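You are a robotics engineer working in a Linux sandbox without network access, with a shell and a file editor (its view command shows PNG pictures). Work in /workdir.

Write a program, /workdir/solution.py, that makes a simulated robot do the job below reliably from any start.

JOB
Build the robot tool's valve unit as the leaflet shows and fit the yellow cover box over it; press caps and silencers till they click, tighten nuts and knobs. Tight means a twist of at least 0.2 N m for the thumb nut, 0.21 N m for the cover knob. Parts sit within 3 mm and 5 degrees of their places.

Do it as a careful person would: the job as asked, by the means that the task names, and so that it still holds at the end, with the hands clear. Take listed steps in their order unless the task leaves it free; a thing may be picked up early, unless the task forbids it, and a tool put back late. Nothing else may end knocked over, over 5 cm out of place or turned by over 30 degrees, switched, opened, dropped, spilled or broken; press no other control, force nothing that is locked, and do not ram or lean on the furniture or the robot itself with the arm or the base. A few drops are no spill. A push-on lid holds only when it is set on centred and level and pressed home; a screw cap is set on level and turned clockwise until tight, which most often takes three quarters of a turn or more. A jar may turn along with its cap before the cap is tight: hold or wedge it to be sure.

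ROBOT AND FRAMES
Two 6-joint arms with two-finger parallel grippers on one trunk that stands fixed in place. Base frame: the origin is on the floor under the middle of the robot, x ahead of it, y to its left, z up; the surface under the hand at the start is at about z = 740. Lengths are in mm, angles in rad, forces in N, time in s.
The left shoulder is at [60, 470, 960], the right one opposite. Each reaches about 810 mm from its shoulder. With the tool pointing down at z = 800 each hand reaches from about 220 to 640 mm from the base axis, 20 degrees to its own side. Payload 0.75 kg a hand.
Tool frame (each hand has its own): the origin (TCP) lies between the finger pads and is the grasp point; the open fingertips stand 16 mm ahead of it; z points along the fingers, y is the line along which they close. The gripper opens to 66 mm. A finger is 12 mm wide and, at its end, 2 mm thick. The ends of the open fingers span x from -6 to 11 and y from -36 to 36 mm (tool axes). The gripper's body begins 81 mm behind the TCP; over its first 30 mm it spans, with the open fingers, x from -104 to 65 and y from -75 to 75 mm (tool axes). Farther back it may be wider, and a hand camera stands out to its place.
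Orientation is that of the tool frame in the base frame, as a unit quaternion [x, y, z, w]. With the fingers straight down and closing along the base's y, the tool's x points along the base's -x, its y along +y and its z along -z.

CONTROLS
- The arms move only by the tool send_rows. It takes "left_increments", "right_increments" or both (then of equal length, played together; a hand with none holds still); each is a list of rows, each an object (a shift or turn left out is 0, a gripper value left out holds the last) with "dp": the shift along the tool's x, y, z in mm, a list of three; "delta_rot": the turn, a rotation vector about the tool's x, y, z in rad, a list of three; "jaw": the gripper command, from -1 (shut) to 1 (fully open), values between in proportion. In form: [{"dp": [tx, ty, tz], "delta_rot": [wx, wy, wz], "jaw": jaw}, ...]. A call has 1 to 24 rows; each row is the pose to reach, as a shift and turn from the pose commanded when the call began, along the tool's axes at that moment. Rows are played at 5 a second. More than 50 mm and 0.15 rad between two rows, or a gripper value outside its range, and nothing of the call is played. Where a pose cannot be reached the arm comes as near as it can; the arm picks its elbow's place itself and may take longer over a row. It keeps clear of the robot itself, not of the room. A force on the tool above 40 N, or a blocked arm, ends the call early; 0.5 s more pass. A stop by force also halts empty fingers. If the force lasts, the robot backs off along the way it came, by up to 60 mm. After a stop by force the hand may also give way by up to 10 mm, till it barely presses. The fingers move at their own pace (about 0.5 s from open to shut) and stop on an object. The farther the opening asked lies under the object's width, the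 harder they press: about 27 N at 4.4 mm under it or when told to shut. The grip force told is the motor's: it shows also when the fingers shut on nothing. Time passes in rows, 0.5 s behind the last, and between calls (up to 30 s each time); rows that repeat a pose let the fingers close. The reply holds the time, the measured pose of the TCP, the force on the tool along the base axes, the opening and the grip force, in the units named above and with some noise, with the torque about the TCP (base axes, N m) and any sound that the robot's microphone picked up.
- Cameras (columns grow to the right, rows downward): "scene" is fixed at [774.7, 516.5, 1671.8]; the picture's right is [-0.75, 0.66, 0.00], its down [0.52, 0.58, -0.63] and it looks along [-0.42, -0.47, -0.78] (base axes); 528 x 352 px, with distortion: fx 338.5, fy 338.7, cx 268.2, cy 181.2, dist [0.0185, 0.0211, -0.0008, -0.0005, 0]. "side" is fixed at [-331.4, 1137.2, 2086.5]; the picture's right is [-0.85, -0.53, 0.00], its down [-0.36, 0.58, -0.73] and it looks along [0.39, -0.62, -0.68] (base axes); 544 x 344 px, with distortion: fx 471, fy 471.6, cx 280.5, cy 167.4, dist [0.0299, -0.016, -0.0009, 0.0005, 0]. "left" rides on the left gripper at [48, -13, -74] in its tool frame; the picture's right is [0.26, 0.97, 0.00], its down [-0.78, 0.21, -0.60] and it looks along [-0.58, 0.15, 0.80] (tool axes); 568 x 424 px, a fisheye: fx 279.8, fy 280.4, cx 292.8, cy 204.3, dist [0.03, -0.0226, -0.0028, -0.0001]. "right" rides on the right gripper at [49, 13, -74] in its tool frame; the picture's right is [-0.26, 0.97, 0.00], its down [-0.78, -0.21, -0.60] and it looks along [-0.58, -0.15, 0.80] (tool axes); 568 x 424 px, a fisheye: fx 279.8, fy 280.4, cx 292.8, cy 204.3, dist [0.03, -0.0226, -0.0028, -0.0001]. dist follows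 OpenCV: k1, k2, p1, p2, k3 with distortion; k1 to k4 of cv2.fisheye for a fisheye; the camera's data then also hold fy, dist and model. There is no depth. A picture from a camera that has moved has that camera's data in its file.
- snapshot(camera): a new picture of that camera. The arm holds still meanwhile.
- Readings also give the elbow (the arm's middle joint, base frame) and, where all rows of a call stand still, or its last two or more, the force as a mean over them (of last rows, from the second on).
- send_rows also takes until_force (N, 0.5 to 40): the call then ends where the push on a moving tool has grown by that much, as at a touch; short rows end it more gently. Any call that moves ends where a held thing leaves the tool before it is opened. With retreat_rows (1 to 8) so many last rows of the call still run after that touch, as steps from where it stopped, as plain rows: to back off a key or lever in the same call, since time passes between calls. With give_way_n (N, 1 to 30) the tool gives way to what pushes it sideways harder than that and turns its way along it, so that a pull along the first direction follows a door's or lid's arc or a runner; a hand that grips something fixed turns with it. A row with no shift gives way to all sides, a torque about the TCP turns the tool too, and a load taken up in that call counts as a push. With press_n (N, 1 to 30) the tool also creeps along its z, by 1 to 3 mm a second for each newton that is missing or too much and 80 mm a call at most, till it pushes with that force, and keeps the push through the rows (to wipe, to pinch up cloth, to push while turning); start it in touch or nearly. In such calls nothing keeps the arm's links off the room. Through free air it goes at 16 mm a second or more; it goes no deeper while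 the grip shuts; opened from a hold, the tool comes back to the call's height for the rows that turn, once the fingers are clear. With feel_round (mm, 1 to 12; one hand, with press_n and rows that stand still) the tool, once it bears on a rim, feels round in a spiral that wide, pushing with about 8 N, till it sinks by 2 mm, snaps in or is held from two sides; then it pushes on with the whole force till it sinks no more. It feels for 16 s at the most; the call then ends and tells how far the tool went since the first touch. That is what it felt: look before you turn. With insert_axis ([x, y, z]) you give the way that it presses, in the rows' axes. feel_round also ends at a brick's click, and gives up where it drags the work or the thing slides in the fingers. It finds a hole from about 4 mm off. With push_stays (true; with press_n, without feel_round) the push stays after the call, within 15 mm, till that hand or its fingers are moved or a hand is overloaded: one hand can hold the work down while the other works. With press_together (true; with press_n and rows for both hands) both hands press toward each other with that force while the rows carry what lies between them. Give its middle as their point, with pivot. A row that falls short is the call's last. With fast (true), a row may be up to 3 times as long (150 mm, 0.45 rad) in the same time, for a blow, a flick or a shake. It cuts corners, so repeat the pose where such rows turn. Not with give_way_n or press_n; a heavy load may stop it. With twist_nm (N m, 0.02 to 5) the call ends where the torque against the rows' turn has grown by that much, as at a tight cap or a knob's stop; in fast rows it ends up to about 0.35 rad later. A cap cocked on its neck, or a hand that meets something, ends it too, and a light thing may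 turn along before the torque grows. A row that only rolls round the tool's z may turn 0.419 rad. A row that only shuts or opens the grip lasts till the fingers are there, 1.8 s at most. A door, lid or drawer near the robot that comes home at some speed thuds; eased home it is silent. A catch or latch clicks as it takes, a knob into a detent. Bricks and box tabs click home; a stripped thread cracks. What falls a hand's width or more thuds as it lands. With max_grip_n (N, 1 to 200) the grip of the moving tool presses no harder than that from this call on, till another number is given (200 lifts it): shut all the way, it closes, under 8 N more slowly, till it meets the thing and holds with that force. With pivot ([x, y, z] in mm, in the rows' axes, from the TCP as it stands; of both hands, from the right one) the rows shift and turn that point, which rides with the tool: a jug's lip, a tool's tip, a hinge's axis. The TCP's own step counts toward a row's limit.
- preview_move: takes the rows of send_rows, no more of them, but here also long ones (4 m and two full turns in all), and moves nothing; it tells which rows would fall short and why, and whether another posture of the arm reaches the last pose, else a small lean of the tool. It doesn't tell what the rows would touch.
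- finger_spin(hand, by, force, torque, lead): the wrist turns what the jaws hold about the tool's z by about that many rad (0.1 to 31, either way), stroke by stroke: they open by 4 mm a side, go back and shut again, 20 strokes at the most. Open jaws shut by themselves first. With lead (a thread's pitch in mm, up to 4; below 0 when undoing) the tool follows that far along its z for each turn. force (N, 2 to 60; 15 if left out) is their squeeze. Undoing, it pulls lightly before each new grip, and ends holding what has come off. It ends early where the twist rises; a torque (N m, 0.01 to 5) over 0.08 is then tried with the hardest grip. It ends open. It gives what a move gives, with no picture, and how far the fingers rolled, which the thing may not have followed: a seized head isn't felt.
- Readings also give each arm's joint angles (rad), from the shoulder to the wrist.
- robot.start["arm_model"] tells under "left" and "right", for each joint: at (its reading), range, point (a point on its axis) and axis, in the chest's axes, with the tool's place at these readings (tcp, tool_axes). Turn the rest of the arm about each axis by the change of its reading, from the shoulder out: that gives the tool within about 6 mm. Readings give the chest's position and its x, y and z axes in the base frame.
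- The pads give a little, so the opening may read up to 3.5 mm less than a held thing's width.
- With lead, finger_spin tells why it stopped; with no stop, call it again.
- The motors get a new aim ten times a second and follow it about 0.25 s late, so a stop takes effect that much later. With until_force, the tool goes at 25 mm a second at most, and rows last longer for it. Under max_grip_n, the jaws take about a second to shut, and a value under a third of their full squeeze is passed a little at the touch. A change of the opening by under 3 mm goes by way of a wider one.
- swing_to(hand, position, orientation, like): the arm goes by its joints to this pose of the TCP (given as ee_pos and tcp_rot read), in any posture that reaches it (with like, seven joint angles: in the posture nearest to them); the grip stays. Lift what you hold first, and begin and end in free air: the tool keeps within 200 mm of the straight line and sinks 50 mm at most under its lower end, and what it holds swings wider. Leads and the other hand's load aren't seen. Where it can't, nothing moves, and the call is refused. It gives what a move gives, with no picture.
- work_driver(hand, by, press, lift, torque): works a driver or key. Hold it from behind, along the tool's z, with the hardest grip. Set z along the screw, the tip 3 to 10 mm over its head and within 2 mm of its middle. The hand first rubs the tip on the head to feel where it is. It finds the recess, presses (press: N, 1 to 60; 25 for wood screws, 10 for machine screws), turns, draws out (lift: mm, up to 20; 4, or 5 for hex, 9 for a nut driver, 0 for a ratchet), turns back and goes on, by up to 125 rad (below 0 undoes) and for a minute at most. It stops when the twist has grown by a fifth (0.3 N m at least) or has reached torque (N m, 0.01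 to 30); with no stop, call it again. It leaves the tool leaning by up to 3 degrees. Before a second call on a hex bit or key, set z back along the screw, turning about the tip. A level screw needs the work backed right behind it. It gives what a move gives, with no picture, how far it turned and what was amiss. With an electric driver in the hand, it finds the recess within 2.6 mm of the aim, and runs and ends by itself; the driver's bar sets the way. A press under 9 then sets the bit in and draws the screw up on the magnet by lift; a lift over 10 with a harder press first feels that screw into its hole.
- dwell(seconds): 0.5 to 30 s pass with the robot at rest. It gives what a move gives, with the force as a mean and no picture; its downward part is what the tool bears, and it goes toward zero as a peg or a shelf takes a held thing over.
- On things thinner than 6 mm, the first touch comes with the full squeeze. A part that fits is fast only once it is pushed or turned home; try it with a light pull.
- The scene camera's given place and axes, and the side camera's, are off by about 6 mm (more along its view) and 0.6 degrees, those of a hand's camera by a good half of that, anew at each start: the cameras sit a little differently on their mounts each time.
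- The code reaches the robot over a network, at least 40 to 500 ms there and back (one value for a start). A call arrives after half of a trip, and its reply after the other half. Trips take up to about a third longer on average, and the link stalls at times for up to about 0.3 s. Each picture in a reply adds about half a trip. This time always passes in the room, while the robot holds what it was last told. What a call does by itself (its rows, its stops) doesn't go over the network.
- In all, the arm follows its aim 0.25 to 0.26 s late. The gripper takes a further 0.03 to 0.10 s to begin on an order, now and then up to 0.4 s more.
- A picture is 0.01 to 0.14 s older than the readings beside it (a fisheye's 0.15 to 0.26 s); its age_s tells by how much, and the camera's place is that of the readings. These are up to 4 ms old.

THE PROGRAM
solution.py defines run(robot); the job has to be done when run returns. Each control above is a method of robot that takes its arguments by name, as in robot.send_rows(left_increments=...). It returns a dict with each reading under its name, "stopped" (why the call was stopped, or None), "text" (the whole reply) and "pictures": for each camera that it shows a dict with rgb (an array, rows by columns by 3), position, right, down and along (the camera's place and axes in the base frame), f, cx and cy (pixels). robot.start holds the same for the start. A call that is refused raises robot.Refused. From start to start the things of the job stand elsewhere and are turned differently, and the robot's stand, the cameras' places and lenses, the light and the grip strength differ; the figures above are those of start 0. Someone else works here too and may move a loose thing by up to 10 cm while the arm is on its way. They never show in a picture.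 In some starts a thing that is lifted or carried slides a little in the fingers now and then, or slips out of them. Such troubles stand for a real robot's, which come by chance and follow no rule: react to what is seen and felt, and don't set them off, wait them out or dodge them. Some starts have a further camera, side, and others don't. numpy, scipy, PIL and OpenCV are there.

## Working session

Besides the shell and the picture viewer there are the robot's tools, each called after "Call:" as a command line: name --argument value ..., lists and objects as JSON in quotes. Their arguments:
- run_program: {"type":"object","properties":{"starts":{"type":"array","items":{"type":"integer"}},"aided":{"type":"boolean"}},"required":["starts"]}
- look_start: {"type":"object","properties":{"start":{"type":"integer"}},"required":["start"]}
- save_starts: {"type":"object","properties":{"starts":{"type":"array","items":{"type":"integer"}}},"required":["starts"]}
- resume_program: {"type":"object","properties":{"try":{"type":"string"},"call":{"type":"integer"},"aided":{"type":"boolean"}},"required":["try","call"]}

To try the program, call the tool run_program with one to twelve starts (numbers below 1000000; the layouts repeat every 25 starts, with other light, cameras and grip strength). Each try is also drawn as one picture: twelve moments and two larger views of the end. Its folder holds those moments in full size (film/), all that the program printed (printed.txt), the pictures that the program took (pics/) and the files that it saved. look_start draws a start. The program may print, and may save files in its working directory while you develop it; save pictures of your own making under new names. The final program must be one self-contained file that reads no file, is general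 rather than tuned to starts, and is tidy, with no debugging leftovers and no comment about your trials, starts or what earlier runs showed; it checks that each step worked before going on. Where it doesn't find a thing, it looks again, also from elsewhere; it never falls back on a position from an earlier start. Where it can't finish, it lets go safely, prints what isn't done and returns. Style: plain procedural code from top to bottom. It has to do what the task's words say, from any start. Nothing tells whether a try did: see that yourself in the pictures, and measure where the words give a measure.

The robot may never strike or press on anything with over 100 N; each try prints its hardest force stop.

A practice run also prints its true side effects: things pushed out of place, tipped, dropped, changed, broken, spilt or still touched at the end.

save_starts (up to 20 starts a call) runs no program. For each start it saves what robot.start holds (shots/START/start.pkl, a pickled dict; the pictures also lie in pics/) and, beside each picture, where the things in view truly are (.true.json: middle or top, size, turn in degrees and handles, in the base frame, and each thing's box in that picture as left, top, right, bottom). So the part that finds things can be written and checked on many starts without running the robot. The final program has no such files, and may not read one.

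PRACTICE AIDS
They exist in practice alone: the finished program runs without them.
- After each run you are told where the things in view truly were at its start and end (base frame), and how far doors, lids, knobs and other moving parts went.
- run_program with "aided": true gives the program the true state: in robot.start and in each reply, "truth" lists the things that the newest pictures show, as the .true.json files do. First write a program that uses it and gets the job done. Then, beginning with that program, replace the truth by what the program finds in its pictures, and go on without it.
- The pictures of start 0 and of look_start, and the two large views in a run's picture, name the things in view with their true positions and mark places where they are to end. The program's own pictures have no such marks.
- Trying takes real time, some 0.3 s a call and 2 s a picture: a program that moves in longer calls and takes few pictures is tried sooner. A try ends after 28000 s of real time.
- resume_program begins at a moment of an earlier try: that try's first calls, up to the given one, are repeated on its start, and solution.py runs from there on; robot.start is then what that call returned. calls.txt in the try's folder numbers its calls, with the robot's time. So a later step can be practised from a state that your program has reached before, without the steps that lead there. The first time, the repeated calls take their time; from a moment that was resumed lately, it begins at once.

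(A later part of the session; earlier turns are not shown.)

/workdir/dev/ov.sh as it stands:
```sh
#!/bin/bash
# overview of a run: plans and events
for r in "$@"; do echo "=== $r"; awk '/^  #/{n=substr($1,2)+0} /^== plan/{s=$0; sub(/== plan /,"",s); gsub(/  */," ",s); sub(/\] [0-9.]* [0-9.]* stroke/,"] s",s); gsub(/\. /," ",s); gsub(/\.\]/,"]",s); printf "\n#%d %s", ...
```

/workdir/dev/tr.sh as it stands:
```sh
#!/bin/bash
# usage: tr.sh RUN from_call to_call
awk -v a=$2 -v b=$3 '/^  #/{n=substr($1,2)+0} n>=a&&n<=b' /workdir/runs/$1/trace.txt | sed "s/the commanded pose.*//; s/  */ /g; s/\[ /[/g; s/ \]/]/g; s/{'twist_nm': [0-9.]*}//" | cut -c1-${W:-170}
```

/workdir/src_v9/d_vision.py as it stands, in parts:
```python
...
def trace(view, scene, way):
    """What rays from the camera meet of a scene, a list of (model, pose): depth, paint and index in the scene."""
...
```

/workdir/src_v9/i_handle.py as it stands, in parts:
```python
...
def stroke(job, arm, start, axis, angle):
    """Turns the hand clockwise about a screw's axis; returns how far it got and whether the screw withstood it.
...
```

Call:
run_program --starts '[702,705,706,708,710,713,714,715,716,719,720,721]'

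```text
start 702: the program ran to its end; ended at 1608 s after 785 calls; force stops 0; side effects: none; picture: runs/037_start702/film.png
truly, at the start (base frame, mm): air valve middle [504.0, 524.0, 774.0], turned 139.0 degrees; solenoid coil middle [674.0, 412.0, 752.0], turned -154.0 degrees; air valve middle [585.0, 309.0, 774.0], turned -48.0 degrees; solenoid coil middle [353.0, 312.0, 752.0], turned -48.0 degrees; air valve middle [581.0, 118.0, 774.0], turned -173.0 degrees; solenoid coil middle [680.0, 324.0, 752.0], turned 166.0 degrees; blanking block middle [414.0, 248.0, 758.0], turned -13.0 degrees; clamp bar middle [240.0, 310.0, 756.0], turned -90.0 degrees; yellow cover middle [376.0, -347.0, 815.0], turned 148.0 degrees; coil cap middle [572.0, 202.0, 746.0], turned -73.0 degrees; coil cap middle [291.0, 389.0, 746.0], turned 144.0 degrees; coil cap middle [224.0, 181.0, 746.0], turned -161.0 degrees; thumb nut middle [525.0, 74.0, 747.0], turned -132.0 degrees; exhaust silencer middle [524.0, -4.0, 759.0], turned -179.0 degrees; cover knob middle [228.0, -56.0, 749.0], turned 20.0 degrees; thumb nut middle [205.0, -161.0, 747.0], turned -166.0 degrees
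truly, at the end (base frame, mm): air valve middle [382.0, 66.0, 814.0], turned -90.0 degrees; solenoid coil middle [395.0, 66.0, 828.0], turned 129.0 degrees; air valve middle [382.0, 98.0, 814.0], turned -90.0 degrees; solenoid coil middle [395.0, 98.0, 828.0], turned -65.0 degrees; air valve middle [382.0, 2.0, 814.0], turned -89.0 degrees; solenoid coil middle [395.0, 2.0, 828.0], turned -153.0 degrees; blanking block middle [382.0, 34.0, 798.0], turned -90.0 degrees; clamp bar middle [366.0, 51.0, 820.0], turned 90.0 degrees; yellow cover middle [394.0, 49.0, 827.0], turned -90.0 degrees; coil cap middle [395.0, 66.0, 846.0], turned -103.0 degrees; coil cap middle [395.0, 98.0, 846.0], turned 112.0 degrees; coil cap middle [395.0, 2.0, 846.0], turned -25.0 degrees; thumb nut middle [366.0, -26.0, 831.0], turned -145.0 degrees; exhaust silencer middle [433.0, 18.0, 797.0], turned 151.0 degrees; cover knob middle [425.0, 145.0, 869.0], turned -68.0 degrees; thumb nut middle [366.0, 126.0, 831.0], turned 25.0 degrees
The valve unit is built and covered.

start 705: the program ran to its end; ended at 1801 s after 862 calls; force stops 0; side effects: none; picture: runs/037_start705/film.png
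truly, at the start (base frame, mm): air valve middle [330.0, 505.0, 774.0], turned -131.0 degrees; solenoid coil middle [405.0, 397.0, 752.0], turned 154.0 degrees; air valve middle [685.0, 436.0, 774.0], turned -157.0 degrees; solenoid coil middle [345.0, 238.0, 752.0], turned -77.0 degrees; air valve middle [625.0, 371.0, 774.0], turned 17.0 degrees; solenoid coil middle [331.0, 387.0, 752.0], turned -92.0 degrees; blanking block middle [588.0, 167.0, 758.0], turned -44.0 degrees; clamp bar middle [277.0, 318.0, 756.0], turned -85.0 degrees; yellow cover middle [520.0, -325.0, 815.0], turned -147.0 degrees; coil cap middle [402.0, 323.0, 746.0], turned -30.0 degrees; coil cap middle [243.0, 455.0, 746.0], turned -171.0 degrees; coil cap middle [572.0, -71.0, 746.0], turned -12.0 degrees; thumb nut middle [274.0, 85.0, 747.0], turned -67.0 degrees; exhaust silencer middle [341.0, 313.0, 759.0], turned -56.0 degrees; cover knob middle [599.0, -19.0, 749.0], turned 12.0 degrees; thumb nut middle [365.0, -144.0, 747.0], turned -47.0 degrees
truly, at the end (base frame, mm): air valve middle [432.0, 66.0, 814.0], turned -90.0 degrees; solenoid coil middle [445.0, 99.0, 828.0], turned 123.0 degrees; air valve middle [432.0, 2.0, 814.0], turned -90.0 degrees; solenoid coil middle [445.0, 66.0, 828.0], turned -81.0 degrees; air valve middle [432.0, 98.0, 814.0], turned -90.0 degrees; solenoid coil middle [446.0, 2.0, 828.0], turned 22.0 degrees; blanking block middle [432.0, 34.0, 798.0], turned -90.0 degrees; clamp bar middle [416.0, 51.0, 820.0], turned 90.0 degrees; yellow cover middle [444.0, 50.0, 827.0], turned -90.0 degrees; coil cap middle [445.0, 98.0, 846.0], turned -45.0 degrees; coil cap middle [445.0, 66.0, 846.0], turned -111.0 degrees; coil cap middle [445.0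, 2.0, 846.0], turned -11.0 degrees; thumb nut middle [416.0, 126.0, 831.0], turned 82.0 degrees; exhaust silencer middle [483.0, 82.0, 797.0], turned -86.0 degrees; cover knob middle [475.0, -45.0, 869.0], turned -154.0 degrees; thumb nut middle [416.0, -26.0, 831.0], turned -2.0 degrees
The valve unit is built and covered.

start 706: the program ran to its end; ended at 1844 s after 824 calls; force stops 0; side effects: none; picture: runs/037_start706/film.png
truly, at the start (base frame, mm): air valve middle [628.0, 277.0, 774.0], turned -44.0 degrees; solenoid coil middle [431.0, 493.0, 752.0], turned -3.0 degrees; air valve middle [339.0, 526.0, 774.0], turned 122.0 degrees; solenoid coil middle [397.0, 293.0, 752.0], turned -112.0 degrees; air valve middle [379.0, 380.0, 774.0], turned 40.0 degrees; solenoid coil middle [271.0, 37.0, 752.0], turned -117.0 degrees; blanking block middle [685.0, 487.0, 758.0], turned 21.0 degrees; clamp bar middle [257.0, 338.0, 756.0], turned -78.0 degrees; yellow cover middle [467.0, -334.0, 815.0], turned -35.0 degrees; coil cap middle [317.0, 363.0, 746.0], turned -83.0 degrees; coil cap middle [443.0, -67.0, 746.0], turned -34.0 degrees; coil cap middle [228.0, 138.0, 746.0], turned 29.0 degrees; thumb nut middle [343.0, -86.0, 747.0], turned 75.0 degrees; exhaust silencer middle [609.0, 357.0, 759.0], turned -46.0 degrees; cover knob middle [264.0, -31.0, 749.0], turned 16.0 degrees; thumb nut middle [584.0, 164.0, 747.0], turned -175.0 degrees
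truly, at the end (base frame, mm): air valve middle [432.0, 52.0, 814.0], turned -90.0 degrees; solenoid coil middle [445.0, 147.0, 828.0], turned -48.0 degrees; air valve middle [432.0, 116.0, 814.0], turned -90.0 degrees; solenoid coil middle [445.0, 52.0, 828.0], turned -82.0 degrees; air valve middle [432.0, 148.0, 814.0], turned -90.0 degrees; solenoid coil middle [445.0, 116.0, 828.0], turned -119.0 degrees; blanking block middle [432.0, 84.0, 798.0], turned -90.0 degrees; clamp bar middle [416.0, 100.0, 820.0], turned 90.0 degrees; yellow cover middle [443.0, 101.0, 827.0], turned -90.0 degrees; coil cap middle [445.0, 148.0, 846.0], turned -98.0 degrees; coil cap middle [445.0, 116.0, 846.0], turned 147.0 degrees; thumb nut middle [416.0, 24.0, 831.0], turned 153.0 degrees; exhaust silencer middle [483.0, 132.0, 797.0], turned -76.0 degrees; cover knob middle [475.0, 195.0, 869.0], turned 172.0 degrees; thumb nut middle [416.0, 176.0, 831.0], turned -71.0 degrees; exhaust silencer middle [483.0, 68.0, 797.0], turned -15.0 degrees
The valve unit is built and covered.

start 708: the program ran to its end; ended at 1743 s after 826 calls; force stops 0; side effects: none; picture: runs/037_start708/film.png
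truly, at the start (base frame, mm): air valve middle [419.0, 134.0, 774.0], turned 121.0 degrees; solenoid coil middle [288.0, 248.0, 752.0], turned -69.0 degrees; air valve middle [617.0, -63.0, 774.0], turned 84.0 degrees; solenoid coil middle [610.0, 94.0, 752.0], turned -95.0 degrees; air valve middle [734.0, 311.0, 774.0], turned 15.0 degrees; solenoid coil middle [302.0, 309.0, 752.0], turned -35.0 degrees; blanking block middle [362.0, 253.0, 758.0], turned 117.0 degrees; clamp bar middle [292.0, 122.0, 756.0], turned -108.0 degrees; yellow cover middle [525.0, -433.0, 815.0], turned -165.0 degrees; coil cap middle [636.0, 167.0, 746.0], turned 123.0 degrees; coil cap middle [447.0, 363.0, 746.0], turned 118.0 degrees; coil cap middle [358.0, 135.0, 746.0], turned 54.0 degrees; thumb nut middle [270.0, -166.0, 747.0], turned 56.0 degrees; exhaust silencer middle [431.0, 207.0, 759.0], turned 141.0 degrees; cover knob middle [611.0, 4.0, 749.0], turned -126.0 degrees; thumb nut middle [556.0, -224.0, 747.0], turned 176.0 degrees
truly, at the end (base frame, mm): air valve middle [432.0, -2.0, 814.0], turned -90.0 degrees; solenoid coil middle [445.0, -2.0, 828.0], turned -35.0 degrees; air valve middle [432.0, -98.0, 814.0], turned -89.0 degrees; solenoid coil middle [445.0, -98.0, 828.0], turned -126.0 degrees; air valve middle [432.0, -34.0, 814.0], turned -89.0 degrees; solenoid coil middle [444.0, -34.0, 828.0], turned -36.0 degrees; blanking block middle [432.0, -66.0, 798.0], turned -90.0 degrees; clamp bar middle [416.0, -50.0, 820.0], turned -90.0 degrees; yellow cover middle [445.0, -50.0, 827.0], turned -90.0 degrees; coil cap middle [445.0, -98.0, 846.0], turned 94.0 degrees; coil cap middle [445.0, -2.0, 846.0], turned 88.0 degrees; coil cap middle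 [445.0, -34.0, 846.0], turned 39.0 degrees; thumb nut middle [416.0, 26.0, 831.0], turned 127.0 degrees; exhaust silencer middle [483.0, -18.0, 797.0], turned 125.0 degrees; cover knob middle [475.0, 45.0, 869.0], turned -133.0 degrees; thumb nut middle [416.0, -126.0, 831.0], turned -56.0 degrees
The valve unit is built and covered.

start 710: the program ran to its end; ended at 1782 s after 826 calls; force stops 2, the hardest at 40 N; side effects: none; picture: runs/037_start710/film.png
truly, at the start (base frame, mm): air valve middle [600.0, 73.0, 774.0], turned -128.0 degrees; solenoid coil middle [379.0, 305.0, 752.0], turned -82.0 degrees; air valve middle [494.0, 538.0, 774.0], turned -76.0 degrees; solenoid coil middle [677.0, 230.0, 752.0], turned -117.0 degrees; air valve middle [343.0, 440.0, 774.0], turned 178.0 degrees; solenoid coil middle [615.0, 187.0, 752.0], turned 47.0 degrees; blanking block middle [396.0, 204.0, 758.0], turned 28.0 degrees; clamp bar middle [259.0, 249.0, 756.0], turned -99.0 degrees; yellow cover middle [419.0, -333.0, 815.0], turned 3.0 degrees; coil cap middle [334.0, 333.0, 746.0], turned 34.0 degrees; coil cap middle [309.0, 150.0, 746.0], turned 76.0 degrees; coil cap middle [230.0, 86.0, 746.0], turned -37.0 degrees; thumb nut middle [580.0, -204.0, 747.0], turned -170.0 degrees; exhaust silencer middle [565.0, 101.0, 749.0], turned 108.0 degrees; cover knob middle [315.0, -176.0, 749.0], turned -130.0 degrees; thumb nut middle [282.0, -51.0, 747.0], turned -63.0 degrees
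truly, at the end (base frame, mm): air valve middle [432.0, -48.0, 814.0], turned -90.0 degrees; solenoid coil middle [445.0, 47.0, 828.0], turned -110.0 degrees; air valve middle [432.0, 16.0, 814.0], turned -89.0 degrees; solenoid coil middle [445.0, 16.0, 828.0], turned -161.0 degrees; air valve middle [432.0, 48.0, 814.0], turned -90.0 degrees; solenoid coil middle [445.0, -48.0, 828.0], turned 113.0 degrees; blanking block middle [432.0, -16.0, 798.0], turned -91.0 degrees; clamp bar middle [415.0, 1.0, 820.0], turned 90.0 degrees; yellow cover middle [445.0, -2.0, 827.0], turned -90.0 degrees; coil cap middle [445.0, 16.0, 846.0], turned 4.0 degrees; coil cap middle [445.0, 48.0, 846.0], turned 76.0 degrees; coil cap middle [445.0, -48.0, 846.0], turned -143.0 degrees; thumb nut middle [416.0, -76.0, 831.0], turned -47.0 degrees; exhaust silencer middle [483.0, -32.0, 797.0], turned 139.0 degrees; cover knob middle [475.0, -95.0, 869.0], turned -70.0 degrees; thumb nut middle [416.0, 76.0, 831.0], turned 102.0 degrees
The valve unit is built and covered.

start 713: the program ran to its end; ended at 1899 s after 1061 calls; force stops 0; side effects: none; picture: runs/037_start713/film.png
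truly, at the start (base frame, mm): air valve middle [692.0, 478.0, 774.0], turned 8.0 degrees; solenoid coil middle [450.0, 457.0, 752.0], turned 101.0 degrees; air valve middle [643.0, 140.0, 774.0], turned 104.0 degrees; solenoid coil middle [452.0, 381.0, 752.0], turned 28.0 degrees; air valve middle [289.0, 236.0, 774.0], turned 11.0 degrees; solenoid coil middle [316.0, 153.0, 752.0], turned -173.0 degrees; blanking block middle [658.0, 285.0, 758.0], turned 146.0 degrees; clamp bar middle [340.0, 383.0, 756.0], turned -90.0 degrees; yellow cover middle [494.0, -295.0, 815.0], turned -176.0 degrees; coil cap middle [388.0, 443.0, 746.0], turned -73.0 degrees; coil cap middle [302.0, 295.0, 746.0], turned -100.0 degrees; coil cap middle [648.0, 412.0, 746.0], turned 72.0 degrees; thumb nut middle [371.0, -76.0, 747.0], turned -154.0 degrees; exhaust silencer middle [663.0, 221.0, 759.0], turned -137.0 degrees; cover knob middle [619.0, -76.0, 749.0], turned 142.0 degrees; thumb nut middle [486.0, -163.0, 747.0], turned -70.0 degrees
truly, at the end (base frame, mm): air valve middle [482.0, 116.0, 814.0], turned -89.0 degrees; solenoid coil middle [495.0, 149.0, 828.0], turned 57.0 degrees; air valve middle [482.0, 52.0, 814.0], turned -90.0 degrees; solenoid coil middle [495.0, 116.0, 828.0], turned -32.0 degrees; air valve middle [482.0, 148.0, 814.0], turned -90.0 degrees; solenoid coil middle [495.0, 52.0, 828.0], turned -128.0 degrees; blanking block middle [482.0, 84.0, 798.0], turned 90.0 degrees; clamp bar middle [466.0, 101.0, 820.0], turned 90.0 degrees; yellow cover middle [495.0, 102.0, 827.0], turned -90.0 degrees; coil cap middle [495.0, 148.0, 846.0], turned -103.0 degrees; coil cap middle [495.0, 52.0, 846.0], turned -114.0 degrees; coil cap middle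 [495.0, 116.0, 846.0], turned 11.0 degrees; thumb nut middle [466.0, 176.0, 831.0], turned 176.0 degrees; exhaust silencer middle [533.0, 68.0, 797.0], turned -151.0 degrees; cover knob middle [525.0, 5.0, 869.0], turned 143.0 degrees; thumb nut middle [466.0, 24.0, 831.0], turned 26.0 degrees
The valve unit is built and covered.

start 714: the program ran to its end; ended at 1596 s after 752 calls; force stops 0; side effects: none; picture: runs/037_start714/film.png
truly, at the start (base frame, mm): air valve middle [491.0, 484.0, 774.0], turned 141.0 degrees; solenoid coil middle [376.0, 335.0, 752.0], turned -40.0 degrees; air valve middle [255.0, 417.0, 774.0], turned -158.0 degrees; solenoid coil middle [306.0, 419.0, 752.0], turned -78.0 degrees; air valve middle [638.0, 232.0, 774.0], turned -24.0 degrees; solenoid coil middle [366.0, 423.0, 752.0], turned -32.0 degrees; blanking block middle [413.0, 218.0, 758.0], turned -52.0 degrees; clamp bar middle [277.0, 264.0, 756.0], turned -80.0 degrees; yellow cover middle [464.0, -409.0, 815.0], turned -34.0 degrees; coil cap middle [353.0, 180.0, 746.0], turned 133.0 degrees; coil cap middle [445.0, 294.0, 746.0], turned -40.0 degrees; coil cap middle [568.0, 127.0, 746.0], turned 64.0 degrees; thumb nut middle [290.0, 53.0, 747.0], turned 112.0 degrees; exhaust silencer middle [555.0, 497.0, 759.0], turned -173.0 degrees; cover knob middle [577.0, -120.0, 749.0], turned 110.0 degrees; thumb nut middle [330.0, -252.0, 747.0], turned 170.0 degrees
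truly, at the end (base frame, mm): air valve middle [432.0, 16.0, 814.0], turned -90.0 degrees; solenoid coil middle [444.0, 16.0, 828.0], turned -70.0 degrees; air valve middle [432.0, 48.0, 814.0], turned -90.0 degrees; solenoid coil middle [445.0, 48.0, 828.0], turned -110.0 degrees; air valve middle [432.0, -48.0, 814.0], turned -90.0 degrees; solenoid coil middle [445.0, -48.0, 828.0], turned -36.0 degrees; blanking block middle [432.0, -16.0, 798.0], turned -90.0 degrees; clamp bar middle [417.0, 0.0, 820.0], turned 90.0 degrees; yellow cover middle [444.0, -1.0, 827.0], turned -90.0 degrees; coil cap middle [445.0, 48.0, 846.0], turned 132.0 degrees; coil cap middle [445.0, 16.0, 846.0], turned -70.0 degrees; coil cap middle [445.0, -48.0, 846.0], turned 49.0 degrees; thumb nut middle [416.0, 76.0, 831.0], turned -169.0 degrees; exhaust silencer middle [483.0, 32.0, 797.0], turned 175.0 degrees; cover knob middle [475.0, -95.0, 869.0], turned 105.0 degrees; thumb nut middle [416.0, -76.0, 831.0], turned -24.0 degrees
The valve unit is built and covered.

start 715: the program ran to its end; ended at 1634 s after 793 calls; force stops 0; side effects: none; picture: runs/037_start715/film.png
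truly, at the start (base frame, mm): air valve middle [682.0, 407.0, 774.0], turned 75.0 degrees; solenoid coil middle [541.0, 459.0, 752.0], turned -65.0 degrees; air valve middle [407.0, 236.0, 774.0], turned -101.0 degrees; solenoid coil middle [235.0, -49.0, 752.0], turned -160.0 degrees; air valve middle [436.0, 148.0, 774.0], turned -20.0 degrees; solenoid coil middle [731.0, 197.0, 752.0], turned 130.0 degrees; blanking block middle [345.0, 367.0, 758.0], turned -110.0 degrees; clamp bar middle [250.0, 213.0, 756.0], turned -84.0 degrees; yellow cover middle [481.0, -463.0, 815.0], turned -110.0 degrees; coil cap middle [298.0, -81.0, 746.0], turned -59.0 degrees; coil cap middle [572.0, 75.0, 746.0], turned 155.0 degrees; coil cap middle [584.0, -77.0, 746.0], turned -8.0 degrees; thumb nut middle [620.0, -176.0, 747.0], turned 156.0 degrees; exhaust silencer middle [316.0, 80.0, 759.0], turned -132.0 degrees; cover knob middle [466.0, -238.0, 749.0], turned 95.0 degrees; thumb nut middle [381.0, -281.0, 747.0], turned 87.0 degrees
truly, at the end (base frame, mm): air valve middle [432.0, -98.0, 814.0], turned -90.0 degrees; solenoid coil middle [445.0, -2.0, 828.0], turned -111.0 degrees; air valve middle [432.0, -2.0, 814.0], turned -90.0 degrees; solenoid coil middle [445.0, -34.0, 828.0], turned 107.0 degrees; air valve middle [432.0, -34.0, 814.0], turned -90.0 degrees; solenoid coil middle [446.0, -98.0, 828.0], turned 86.0 degrees; blanking block middle [432.0, -66.0, 798.0], turned -90.0 degrees; clamp bar middle [415.0, -49.0, 820.0], turned -90.0 degrees; yellow cover middle [445.0, -52.0, 827.0], turned -90.0 degrees; coil cap middle [445.0, -2.0, 846.0], turned -44.0 degrees; coil cap middle [445.0, -34.0, 846.0], turned 156.0 degrees; coil cap middle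 [445.0, -98.0, 846.0], turned 7.0 degrees; thumb nut middle [416.0, -126.0, 831.0], turned -78.0 degrees; exhaust silencer middle [483.0, -18.0, 797.0], turned -162.0 degrees; cover knob middle [475.0, 45.0, 869.0], turned 152.0 degrees; thumb nut middle [416.0, 26.0, 831.0], turned -159.0 degrees
The valve unit is built and covered.

start 716: the program ran to its end; ended at 1688 s after 773 calls; force stops 0; side effects: none; picture: runs/037_start716/film.png
truly, at the start (base frame, mm): air valve middle [365.0, 357.0, 774.0], turned -180.0 degrees; solenoid coil middle [243.0, 401.0, 752.0], turned -101.0 degrees; air valve middle [595.0, 103.0, 774.0], turned 97.0 degrees; solenoid coil middle [319.0, 450.0, 752.0], turned -131.0 degrees; air valve middle [644.0, 305.0, 774.0], turned 11.0 degrees; solenoid coil middle [265.0, 117.0, 752.0], turned -90.0 degrees; blanking block middle [417.0, 278.0, 758.0], turned -157.0 degrees; clamp bar middle [283.0, 264.0, 756.0], turned -100.0 degrees; yellow cover middle [504.0, -454.0, 815.0], turned 128.0 degrees; coil cap middle [448.0, 193.0, 746.0], turned 131.0 degrees; coil cap middle [401.0, 432.0, 746.0], turned 5.0 degrees; coil cap middle [233.0, 1.0, 746.0], turned 177.0 degrees; thumb nut middle [439.0, -230.0, 747.0], turned -141.0 degrees; exhaust silencer middle [604.0, 250.0, 759.0], turned 20.0 degrees; cover knob middle [597.0, 34.0, 749.0], turned 158.0 degrees; thumb nut middle [342.0, -193.0, 747.0], turned 171.0 degrees
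truly, at the end (base frame, mm): air valve middle [432.0, 48.0, 814.0], turned -90.0 degrees; solenoid coil middle [445.0, -48.0, 828.0], turned -39.0 degrees; air valve middle [432.0, -48.0, 814.0], turned -90.0 degrees; solenoid coil middle [445.0, 16.0, 828.0], turned -160.0 degrees; air valve middle [432.0, 16.0, 814.0], turned -89.0 degrees; solenoid coil middle [446.0, 47.0, 828.0], turned -68.0 degrees; blanking block middle [432.0, -16.0, 798.0], turned 90.0 degrees; clamp bar middle [416.0, -1.0, 820.0], turned 90.0 degrees; yellow cover middle [445.0, 0.0, 827.0], turned -90.0 degrees; coil cap middle [445.0, 48.0, 846.0], turned 116.0 degrees; coil cap middle [445.0, 16.0, 846.0], turned -40.0 degrees; thumb nut middle [416.0, 76.0, 831.0], turned 34.0 degrees; exhaust silencer middle [483.0, -32.0, 797.0], turned 5.0 degrees; cover knob middle [475.0, 95.0, 869.0], turned 111.0 degrees; thumb nut middle [416.0, -76.0, 831.0], turned -60.0 degrees; exhaust silencer middle [483.0, 32.0, 797.0], turned -87.0 degrees
The valve unit is built and covered.

start 719: the program ran to its end; ended at 1885 s after 981 calls; force stops 0; side effects: none; picture: runs/037_start719/film.png
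truly, at the start (base frame, mm): air valve middle [611.0, 201.0, 774.0], turned -65.0 degrees; solenoid coil middle [513.0, 591.0, 752.0], turned 13.0 degrees; air valve middle [310.0, 454.0, 774.0], turned -87.0 degrees; solenoid coil middle [611.0, 263.0, 752.0], turned -24.0 degrees; air valve middle [619.0, 484.0, 774.0], turned -36.0 degrees; solenoid coil middle [431.0, 370.0, 752.0], turned -127.0 degrees; blanking block middle [651.0, 354.0, 758.0], turned -93.0 degrees; clamp bar middle [324.0, 339.0, 756.0], turned -106.0 degrees; yellow cover middle [610.0, -314.0, 815.0], turned 61.0 degrees; coil cap middle [364.0, 488.0, 746.0], turned 75.0 degrees; coil cap middle [418.0, 480.0, 746.0], turned -92.0 degrees; coil cap middle [237.0, -13.0, 746.0], turned 154.0 degrees; thumb nut middle [302.0, -123.0, 747.0], turned 13.0 degrees; exhaust silencer middle [399.0, 533.0, 759.0], turned 47.0 degrees; cover knob middle [575.0, 89.0, 749.0], turned -163.0 degrees; thumb nut middle [512.0, -85.0, 747.0], turned -73.0 degrees
truly, at the end (base frame, mm): air valve middle [432.0, 52.0, 814.0], turned -89.0 degrees; solenoid coil middle [445.0, 115.0, 828.0], turned -62.0 degrees; air valve middle [432.0, 116.0, 814.0], turned -91.0 degrees; solenoid coil middle [445.0, 53.0, 828.0], turned 6.0 degrees; air valve middle [432.0, 148.0, 814.0], turned -90.0 degrees; solenoid coil middle [445.0, 147.0, 828.0], turned -157.0 degrees; blanking block middle [432.0, 84.0, 798.0], turned -89.0 degrees; clamp bar middle [415.0, 101.0, 820.0], turned -90.0 degrees; yellow cover middle [443.0, 102.0, 827.0], turned -90.0 degrees; coil cap middle [445.0, 116.0, 846.0], turned 16.0 degrees; coil cap middle [445.0, 148.0, 846.0], turned -137.0 degrees; coil cap middle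 [445.0, 52.0, 846.0], turned -86.0 degrees; thumb nut middle [416.0, 176.0, 831.0], turned -16.0 degrees; exhaust silencer middle [483.0, 132.0, 797.0], turned 1.0 degrees; cover knob middle [475.0, 195.0, 869.0], turned -145.0 degrees; thumb nut middle [416.0, 24.0, 831.0], turned 86.0 degrees
The valve unit is built and covered.

start 720: the program ran to its end; ended at 1667 s after 740 calls; force stops 0; side effects: none; picture: runs/037_start720/film.png
truly, at the start (base frame, mm): air valve middle [329.0, 185.0, 774.0], turned -108.0 degrees; solenoid coil middle [484.0, 511.0, 752.0], turned 179.0 degrees; air valve middle [211.0, 417.0, 774.0], turned 90.0 degrees; solenoid coil middle [232.0, 13.0, 752.0], turned 128.0 degrees; air valve middle [386.0, 470.0, 774.0], turned 16.0 degrees; solenoid coil middle [547.0, 106.0, 752.0], turned -102.0 degrees; blanking block middle [567.0, 226.0, 758.0], turned 78.0 degrees; clamp bar middle [240.0, 260.0, 756.0], turned -90.0 degrees; yellow cover middle [482.0, -362.0, 815.0], turned 2.0 degrees; coil cap middle [310.0, 314.0, 746.0], turned -133.0 degrees; coil cap middle [344.0, 262.0, 746.0], turned 10.0 degrees; coil cap middle [315.0, 381.0, 746.0], turned -69.0 degrees; thumb nut middle [240.0, -197.0, 747.0], turned -92.0 degrees; exhaust silencer middle [197.0, 353.0, 759.0], turned 27.0 degrees; cover knob middle [538.0, -15.0, 749.0], turned 5.0 degrees; thumb nut middle [536.0, -133.0, 747.0], turned -23.0 degrees
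truly, at the end (base frame, mm): air valve middle [382.0, 16.0, 814.0], turned -90.0 degrees; solenoid coil middle [395.0, 48.0, 828.0], turned 133.0 degrees; air valve middle [382.0, -48.0, 814.0], turned -90.0 degrees; air valve middle [382.0, 48.0, 814.0], turned -90.0 degrees; solenoid coil middle [395.0, -48.0, 828.0], turned -130.0 degrees; blanking block middle [382.0, -16.0, 798.0], turned 90.0 degrees; clamp bar middle [366.0, 0.0, 820.0], turned 90.0 degrees; yellow cover middle [394.0, -2.0, 827.0], turned -90.0 degrees; coil cap middle [395.0, 48.0, 846.0], turned -148.0 degrees; coil cap middle [395.0, 16.0, 846.0], turned -20.0 degrees; coil cap middle [395.0, -48.0, 846.0], turned -158.0 degrees; cover knob middle [425.0, 95.0, 869.0], turned 106.0 degrees; thumb nut middle [366.0, -76.0, 831.0], turned -144.0 degrees; exhaust silencer middle [433.0, 32.0, 797.0], turned -14.0 degrees; cover knob middle [425.0, -95.0, 869.0], turned 105.0 degrees; bar rest middle [241.0, 260.0, 746.0], turned -90.0 degrees
The valve unit is built and covered.

start 721: the program ran to its end; ended at 1701 s after 886 calls; force stops 0; side effects: none; picture: runs/037_start721/film.png
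truly, at the start (base frame, mm): air valve middle [608.0, 272.0, 774.0], turned 166.0 degrees; solenoid coil middle [410.0, 454.0, 752.0], turned -65.0 degrees; air valve middle [591.0, 113.0, 774.0], turned 178.0 degrees; solenoid coil middle [306.0, 458.0, 752.0], turned 171.0 degrees; air valve middle [431.0, 240.0, 774.0], turned 134.0 degrees; solenoid coil middle [358.0, 251.0, 752.0], turned 32.0 degrees; blanking block middle [501.0, 585.0, 758.0], turned -155.0 degrees; clamp bar middle [286.0, 296.0, 756.0], turned -107.0 degrees; yellow cover middle [447.0, -350.0, 815.0], turned 117.0 degrees; coil cap middle [682.0, 412.0, 746.0], turned 110.0 degrees; coil cap middle [453.0, 340.0, 746.0], turned 175.0 degrees; coil cap middle [256.0, 146.0, 746.0], turned -60.0 degrees; thumb nut middle [403.0, -143.0, 747.0], turned -10.0 degrees; exhaust silencer middle [283.0, 73.0, 759.0], turned -172.0 degrees; cover knob middle [266.0, 0.0, 749.0], turned 113.0 degrees; thumb nut middle [521.0, -159.0, 747.0], turned -73.0 degrees
truly, at the end (base frame, mm): air valve middle [432.0, 98.0, 814.0], turned -90.0 degrees; solenoid coil middle [446.0, 66.0, 828.0], turned -140.0 degrees; air valve middle [432.0, 2.0, 814.0], turned -90.0 degrees; solenoid coil middle [445.0, 2.0, 828.0], turned 63.0 degrees; air valve middle [432.0, 66.0, 814.0], turned -90.0 degrees; solenoid coil middle [446.0, 98.0, 828.0], turned 32.0 degrees; blanking block middle [432.0, 34.0, 798.0], turned 90.0 degrees; clamp bar middle [416.0, 51.0, 820.0], turned 90.0 degrees; yellow cover middle [443.0, 50.0, 827.0], turned -90.0 degrees; coil cap middle [445.0, 2.0, 846.0], turned 51.0 degrees; coil cap middle [445.0, 98.0, 846.0], turned 146.0 degrees; coil cap middle [445.0, 66.0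, 846.0], turned -75.0 degrees; thumb nut middle [416.0, -26.0, 831.0], turned 79.0 degrees; exhaust silencer middle [483.0, 82.0, 797.0], turned -173.0 degrees; cover knob middle [475.0, 145.0, 869.0], turned -117.0 degrees; exhaust silencer middle [483.0, 18.0, 797.0], turned -91.0 degrees
The valve unit is built and covered.
```

```bash
cd /workdir; cat > dev/sum.sh <<'EOF'
#!/bin/bash
cd /workdir
for r in $(ls runs | grep ^$1); do echo "$r snaps $(grep -c 'heard:.*snap' runs/$r/trace.txt) $(grep -o 'heard:.*' runs/$r/trace.txt | grep -v snap | sort | uniq -c | tr -s ' \n' ' ') T=$(grep -c '^   stroke.*True' runs/$r/trace.txt) $(grep -h ' gap ' runs/$r/trace.txt | tr -s ' \n' ' ')"; G="LOST|SLIP|STOP|OOR|pop|thud|no\b" W=200 dev/ov.sh $r | grep -v ===; done
EOF
chmod +x dev/sum.sh; dev/sum.sh 037
```

```text
037_start702 snaps 5  T=8  height 0.3 gap 0.5 
#170 thumb nut left cost 3.1 final w 26 tilt 16>16 [526 76 740] [367 128 824] s 330 STOP SLIPPED LOST
037_start705 snaps 6  1 heard: pop 1 heard: thud  T=8  height 0.2 gap 0.2 
#63 silencer left cost 0.9 final w 15 tilt 16>16 [406 214 740] [484 18 778] s 0 <snap> rub rub <pop> <snap>
#494 knob right cost 11.6 REGRIP w 29 tilt 35>35 [599 -20 739] [250 130 740] s 0 STOP <thud> SLIPPED LOST
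037_start706 snaps 5  T=8  height 0.0 gap 0.6 
#369 coil left cost 0.7 final w 26 tilt 0>0 [397 295 740] [445 150 816] s 0 LOST
037_start708 snaps 5  T=8  height 0.4 gap 0.7 
#211 thumb nut left cost 8.3 final w 26 tilt 35>35 [ 270 -166 740] [415 26 824] s 135 STOP pull20.1 SLIPPED LOST 0.4 0.8 1.2 1.7 2.1 2.5 2.9 3.3 3.7 4.2 4.6 5.0 5.3
037_start710 snaps 5  T=8  height 0.5 gap 0.6 
#124 valve left cost 6.3 final w 22 tilt 30>30 [597 74 740] [430 -48 780] s 0 rub STOP
#140 blanking block left cost 1.8 final w 54 tilt 16>16 [394 204 740] [430 -16 780] s 0 STOP SLIPPED LOST
#162 blanking block left cost 5.2 final w 22 tilt 30>16 [372 283 753] [430 -16 780] s 0 LOST
#447 coil left cost 1.4 final w 26 tilt 16>16 [613 188 740] [443 16 816] s 0 STOP SLIPPED LOST
#729 knob right cost 3.0 final w 29 tilt 0>0 [ 313 -175 740] [473 -95 860] s 300 STOP pull1.2 2.1 3.1 4.2 5.2 6.2 7.1 7.4 7.6 7.8T 7.8T
037_start713 snaps 6  1 heard: pop  T=8  height 1.7 gap 3.2 height 2.7 gap 3.2 height -0.1 gap 0.3 
 no
#638 cap left cost 1.7 final w 18 tilt 8>8 [301 298 740] [495 55 840] s 0 <snap> <pop> <snap>
#673 cover right cost 11.4 REGRIP w 11 tilt 0>0 [ 494 -291 740] [270 -40 740] s 0 LOST
037_start714 snaps 5  T=8  height 0.3 gap 0.6 
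#495 cover right cost 7.7 final w 11 tilt 37>37 [ 430 -280 740] [443 1 752] s 0 SLIPPED STOP LOST
037_start715 snaps 5  T=8  height 0.2 gap 0.6 
037_start716 snaps 5  T=8  height 0.4 gap 0.6 
037_start719 snaps 5  T=8  height -0.1 gap 0.4 
#228 thumb nut right cost 8.6 final w 26 tilt 24>24 [510 -86 740] [415 23 824] s 105 STOP SLIPPED LOST
#628 cover left cost 3.9 final w 11 tilt 29>30 [279 -57 747] [443 99 752] s 0 LOST
037_start720 snaps 5  T=8  height 0.5 gap 0.8 
#158 clamp bar left cost 4.4 final w 18 tilt 0>0 [239 258 740] [364 -1 816] s 0 OOR OOR
037_start721 snaps 5  T=8  height -0.1 gap 0.3 
```

```bash
cd /workdir; W=200 dev/tr.sh 037_start705 70 92 | cut -c1-180 ; echo; W=200 dev/tr.sh 037_start713 645 662 | cut -c1-180; grep -n -B3 -A3 "no route" runs/037_start713/trace.txt | cut -c1-180
```

```text
 #70 t=138 l 22 put/travel [482.7 16.9 846.1] off [-1.3 -0.9 0.] 0.1 deg F [4. -2. 4.] Tz 0.0 w 12.5 g 31.1 
 #71 t=140 l 2 put/seat_part [483.5 17. 834.9] off [-0.4 -0.8 0.8] 0.3 deg F [0. -1. 4.] Tz -0.04 w 12.5 g 30.9 
 #72 picture 25 left
 fit silencer 0.08 3 [-0. 0.08 -0.03 -0.01 -0.02 0.] [0.84 0.55 1.07 1.18 2.93 1.2]
 fit silencer 0.21 7 [5.41 -0.05 2.52 -0.03 1.39 0.01] [1.39 0.55 3.73 1.82 8.26 1.98]
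 fixture 0.63 242 [-0.47 0.36 -0.3 -0.01 0.01 0.02] [0.33 0.27 0.32 0.11 0.13 0.12]
 #73 t=142 l 4 seat_part/come_down [483.1 17.9 827.2] off [-0.4 -0.3 2.] 0.4 deg F [-8. 8. 6.] Tz 0.01 w 12.5 g 30.7 heard: snap
 #74 t=144 l 7 push_in/lower [483.7 17.7 825.7] off [0.1 -0.5 12.9] 0.4 deg F [-13. 14. 22.] Tz -0.02 w 12.9 g 31.2 
 left [0.15 -0.51 12.95]
 #75 t=149 l 23 push_in/rub_in [483.5 17.6 825.9] off [-0. -0.6 2.2] 0.5 deg F [13. -13. 4.] Tz -0.03 w 12.9 g 30.9 
 left [-0.03 -0.59 13.16]
 #76 t=154 l 23 push_in/rub_in [483.8 17.3 825.7] off [0.3 -0.9 1.8] 0.5 deg F [14. -14. 2.] Tz -0.05 w 12.9 g 30.7 
 left [0.29 -0.85 12.98]
 #77 t=155 l 1 seat_part/push_in [483.8 17.3 825.6] off [-0. -0. -0.1] 0.2 deg F [-0. 0. 10.] Tz 0.05 w 12.9 g 30.7 
 #78 t=156 l 2 put/seat_part [484. 16.8 831.9] off [-0. -1. -2.2] 0.3 deg F [14. -14. -5.] Tz -0.01 w 12.9 g 30.7 heard: pop
 #79 picture 26 left
 fit silencer 0.20 9 [0.04 0.03 0.04 -0.02 -0.08 0.01] [0.6 0.54 1.14 1.18 2.84 1.19]
 fit silencer 0.72 27 [0.63 0.09 4. -0.27 -8.66 0.1] [1.42 0.47 2.8 1.28 4.16 1.94]
 fixture 0.61 216 [-0.39 0.19 -0.11 -0.01 -0. 0.02] [0.32 0.27 0.32 0.11 0.13 0.12]
 #80 t=159 l 5 seat_part/come_down [487.8 13.7 833.2] off [-0. -0.2 -0.2] 0.3 deg F [-0. -1. 4.] Tz -0.04 w 12.9 g 30.9 
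 #81 t=161 l 7 push_in/lower [487.8 13.6 826.] off [0. -0.2 5.1] 0.2 deg F [11. -12. 16.] Tz -0.02 w 12.9 g 30.9 
 left [0.03 -0.24 5.07]
 #82 t=162 l 4 push_in/lower [488.5 13. 826.2] off [0.7 -0.8 5.2] 0.4 deg F [12. -12. 16.] Tz -0.01 w 12.9 g 31.4 
 left [0.71 -0.85 5.23]
 #83 t=164 l 3 seat_part/push_in [486.2 14.7 824.1] off [-1.6 0.9 3.2] 0.5 deg F [-14. 15. 20.] Tz -0.03 w 13.0 g 31.3 heard: snap
 left [-1.65 0.88 3.21]
 #84 t=165 l 1 seat_part/push_in [485.9 15. 824.3] off [-0.3 0.2 0.2] 0.1 deg F [14. -13. 12.] Tz -0.04 w 13.0 g 30.6 
 #85 t=166 l 1 put/let_go/set_fingers [482.9 18.5 813.2] off [-3.3 3.7 -11.] 1.4 deg F [4. -4. 4.] Tz 0.01 w 24.6 g 0.1 
 #86 t=167 l 4 let_go/rise [483. 18.2 846.8] off [0.2 -0.2 -2.5] 0.2 deg F [10. -9. -6.] Tz 0.0 w 24.6 g 0.0 
CHECKPOINT 86 cpu 12 real 134
== plan valve left cost 1.1 final w 54 tilt 8>8 [626. 371. 740.] [433. 98. 780.] 66.0 64.0 stroke 0
 #87 t=174 l 20 pick/travel [627.8 373.5 843.3] off [0.5 2.4 0.9] 0.5 deg F [2. 0. 5.] Tz 0.03 w 65.7 g 0.1 
 #88 picture 27 left
 fit valve 0.91 112 [-0.15 -0.7 -0.29 -0.02 0.07 0.46] [0.22 0.16 0.57 0.34 0.31 0.46]
 fit valve 0.91 112 [-0.15 -0.7 -0.29 -0.02 0.07 0.46] [0.22 0.16 0.57 0.34 0.31 0.46]
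 fit valve 0.91 best
 support 2.40 6255.0
 #89 t=176 l 5 pick/come_down [626.4 366.7 829.] off [-0.6 -3.8 0.9] 0.5 deg F [2. -1. 5.] Tz -0.02 w 65.7 g 0.1 
 #90 t=177 l 4 pick/come_down [626.5 370.4 827.] off [-0.6 -0.1 -1.] 0.2 deg F [5. -2. 3.] Tz 0.04 w 65.7 g 0.0 
 #91 t=180 l 8 make_move/pick [626.9 370.7 778.6] off [-0.2 0.3 0.6] 0.3 deg F [2. -1. 5.] Tz 0.02 w 65.7 g 0.0 
 #92 t=181 l 1 ke_move/pick/set_fingers [626.5 370.7 777.4] off [-0.6 0.3 -0.7] 0.2 deg F [-10. 2. 4.] Tz 0.04 w 53.4 g 31.0 

 #645 t=1130 l 3 pick/rise [306.3 295.7 790.6] off [2.3 -0.2 -1.] 0.3 deg F [-1. -1. -10.] Tz -0.03 w 16.4 g 31.2 
 #646 t=1134 l 20 put/travel [498.1 54.8 893.1] off [1.3 1.4 1.] 0.3 deg F [-19. 17. -3.] Tz 0.03 w 16.4 g 30.9 
 #647 t=1136 l 2 put/seat_part [497.3 53. 879.6] off [0.6 -0.4 -0.8] 0.3 deg F [3. -2. 5.] Tz 0.0 w 16.4 g 30.8 
 #648 picture 60 left
 fit cap 0.84 20 [0.2 0.58 -0.28 -0.12 0.28 0.07] [0.44 0.26 0.82 1.14 2.75 1.2]
 fixture 0.61 198 [-0.66 -0.72 -1.33 0.08 0.02 -0.05] [0.59 0.65 0.43 0.15 0.18 0.1]
 #649 t=1137 l 4 seat_part/come_down [495.6 53.1 861.5] off [-0.1 0.9 -8.7] 0.2 deg F [7. -6. 1.] Tz 0.02 w 16.4 g 31.1 heard: snap
 #650 t=1139 l 5 seat_part/come_down [495.3 53.3 865.5] off [-0.5 1.1 -4.7] 0.3 deg F [8. -7. 3.] Tz 0.0 w 16.4 g 31.2 heard: pop
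 #651 t=1140 l 4 seat_part/come_down [495.1 52. 874.3] off [-0.6 -0.2 4.1] 0.1 deg F [3. -1. 5.] Tz -0.03 w 16.4 g 31.3 
 #652 t=1142 l 4 seat_part/come_down [496. 51. 872.5] off [0.3 -1.2 2.3] 0.2 deg F [3. -3. 4.] Tz 0.01 w 16.4 g 31.4 
 #653 t=1143 l 4 seat_part/come_down [496.2 53.6 869.3] off [0.5 1.3 -0.9] 0.5 deg F [6. -4. 4.] Tz -0.01 w 16.4 g 30.5 
 #654 t=1145 l 6 push_in/lower [495.5 53.1 861.5] off [-0.2 0.8 1.8] 0.2 deg F [-5. 4. 6.] Tz -0.02 w 16.4 g 31.5 heard: snap
 left [-0.2 0.83 1.8]
 #655 t=1146 l 1 seat_part/push_in [495.5 53.1 861.5] off [0. 0. 0.] 0.0 deg F [12. -12. 7.] Tz -0.02 w 16.4 g 31.3 
 #656 t=1147 l 1 put/let_go/set_fingers [493.4 55.4 857.5] off [-2.2 2.3 -4.] 0.8 deg F [1. -1. 4.] Tz 0.04 w 28.1 g 0.1 
 #657 t=1148 l 3 let_go/rise [493. 56.1 892.8] off [-0.3 0.7 0.3] 0.3 deg F [2. -2. -8.] Tz 0.02 w 28.1 g 0.0 
== plan knob left cost 20.6 REGRIP w 29 tilt 41>41 [649. 56. 740.] [310. 230. 740.] 45.0 45.0 stroke 0
 #658 t=1154 l 16 pick/travel [649.8 60.3 805.7] off [3.3 -0.1 6.6] 0.5 deg F [4. -2. 5.] Tz -0.13 w 66.0 g 0.1 
 #659 picture 61 left
 fit knob 0.93 53 [-1.29 -0.35 -0.33 0.02 0.02 -4.95] [0.58 0.33 0.6 0.39 0.39 1.79]
 fit knob 0.93 53 [-1.29 -0.35 -0.33 0.02 0.02 -4.95] [0.58 0.33 0.6 0.39 0.39 1.79]
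 fit knob 0.48 23 [-1.51 -0.04 0.05 -0. -0. 0.17] [0.85 0.58 0.93 0.4 0.4 3.83]
 fit knob 0.48 23 [-1.51 -0.04 0.05 -0. -0. 0.17] [0.85 0.58 0.93 0.4 0.4 3.83]
 fit knob 0.92 47 [-1.42 0.08 -0.09 0.02 0.02 4.5] [0.61 0.39 0.66 0.39 0.39 2.03]
 fit knob 0.92 47 [-1.42 0.08 -0.09 0.02 0.02 4.5] [0.61 0.39 0.66 0.39 0.39 2.03]
 fit knob 0.41 24 [-1.48 -0.07 -0.01 -0.01 -0. 0.63] [0.81 0.51 0.86 0.4 0.4 3.1]
 fit knob 0.41 24 [-1.47 -0.07 -0.02 -0.01 -0. 0.22] [0.81 0.5 0.85 0.4 0.4 3.02]
 fit knob 0.93 best
 support 2.69 4293.0
 #660 t=1157 l 7 pick/come_down [647.6 58.6 790.2] off [1.9 -1.8 5.4] 0.8 deg F [-6. 3. 4.] Tz -0.16 w 45.0 g 0.0 
 #661 t=1158 l 4 pick/come_down [643.8 61. 783.2] off [-1.8 0.6 -1.6] 0.4 deg F [-13. 6. 5.] Tz -0.15 w 45.0 g 0.1 
 #662 t=1160 l 4 pick/come_down [645.3 60.5 786.] off [-0.4 0.1 1.2] 0.3 deg F [-20. 11. 5.] Tz 0.04 w 45.0 g 0.0 
35-  #25 picture 11 left
36-fixture 0.8136557536785591 106 [-0.81 -4.38 -1.3  -1.61  0.12 -0.52]
37-  #26 t=42 l  2 travel/travel [ 289.1  501.  1011.8] off [-0.9  1.   1.8] 0.4 deg F [9. 2. 4.] Tz -0.02 w 66.0 g 0.2   
38:no route [ 466.59  106.89 1066.17]
39-  #27 t=47 r 21 calibration_tour/travel [ 359.6  -27.4 1026.2] off [-1.8  3.7 12.1] 0.9 deg F [-14. -21. -10.] Tz 0.05 w 66.2 g 0.1   
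40-  #28 picture 12 right
41-fingers 0.8496750187542703 91 [-5.77  3.13  4.44 -0.01 -0.   -0.  ]
```

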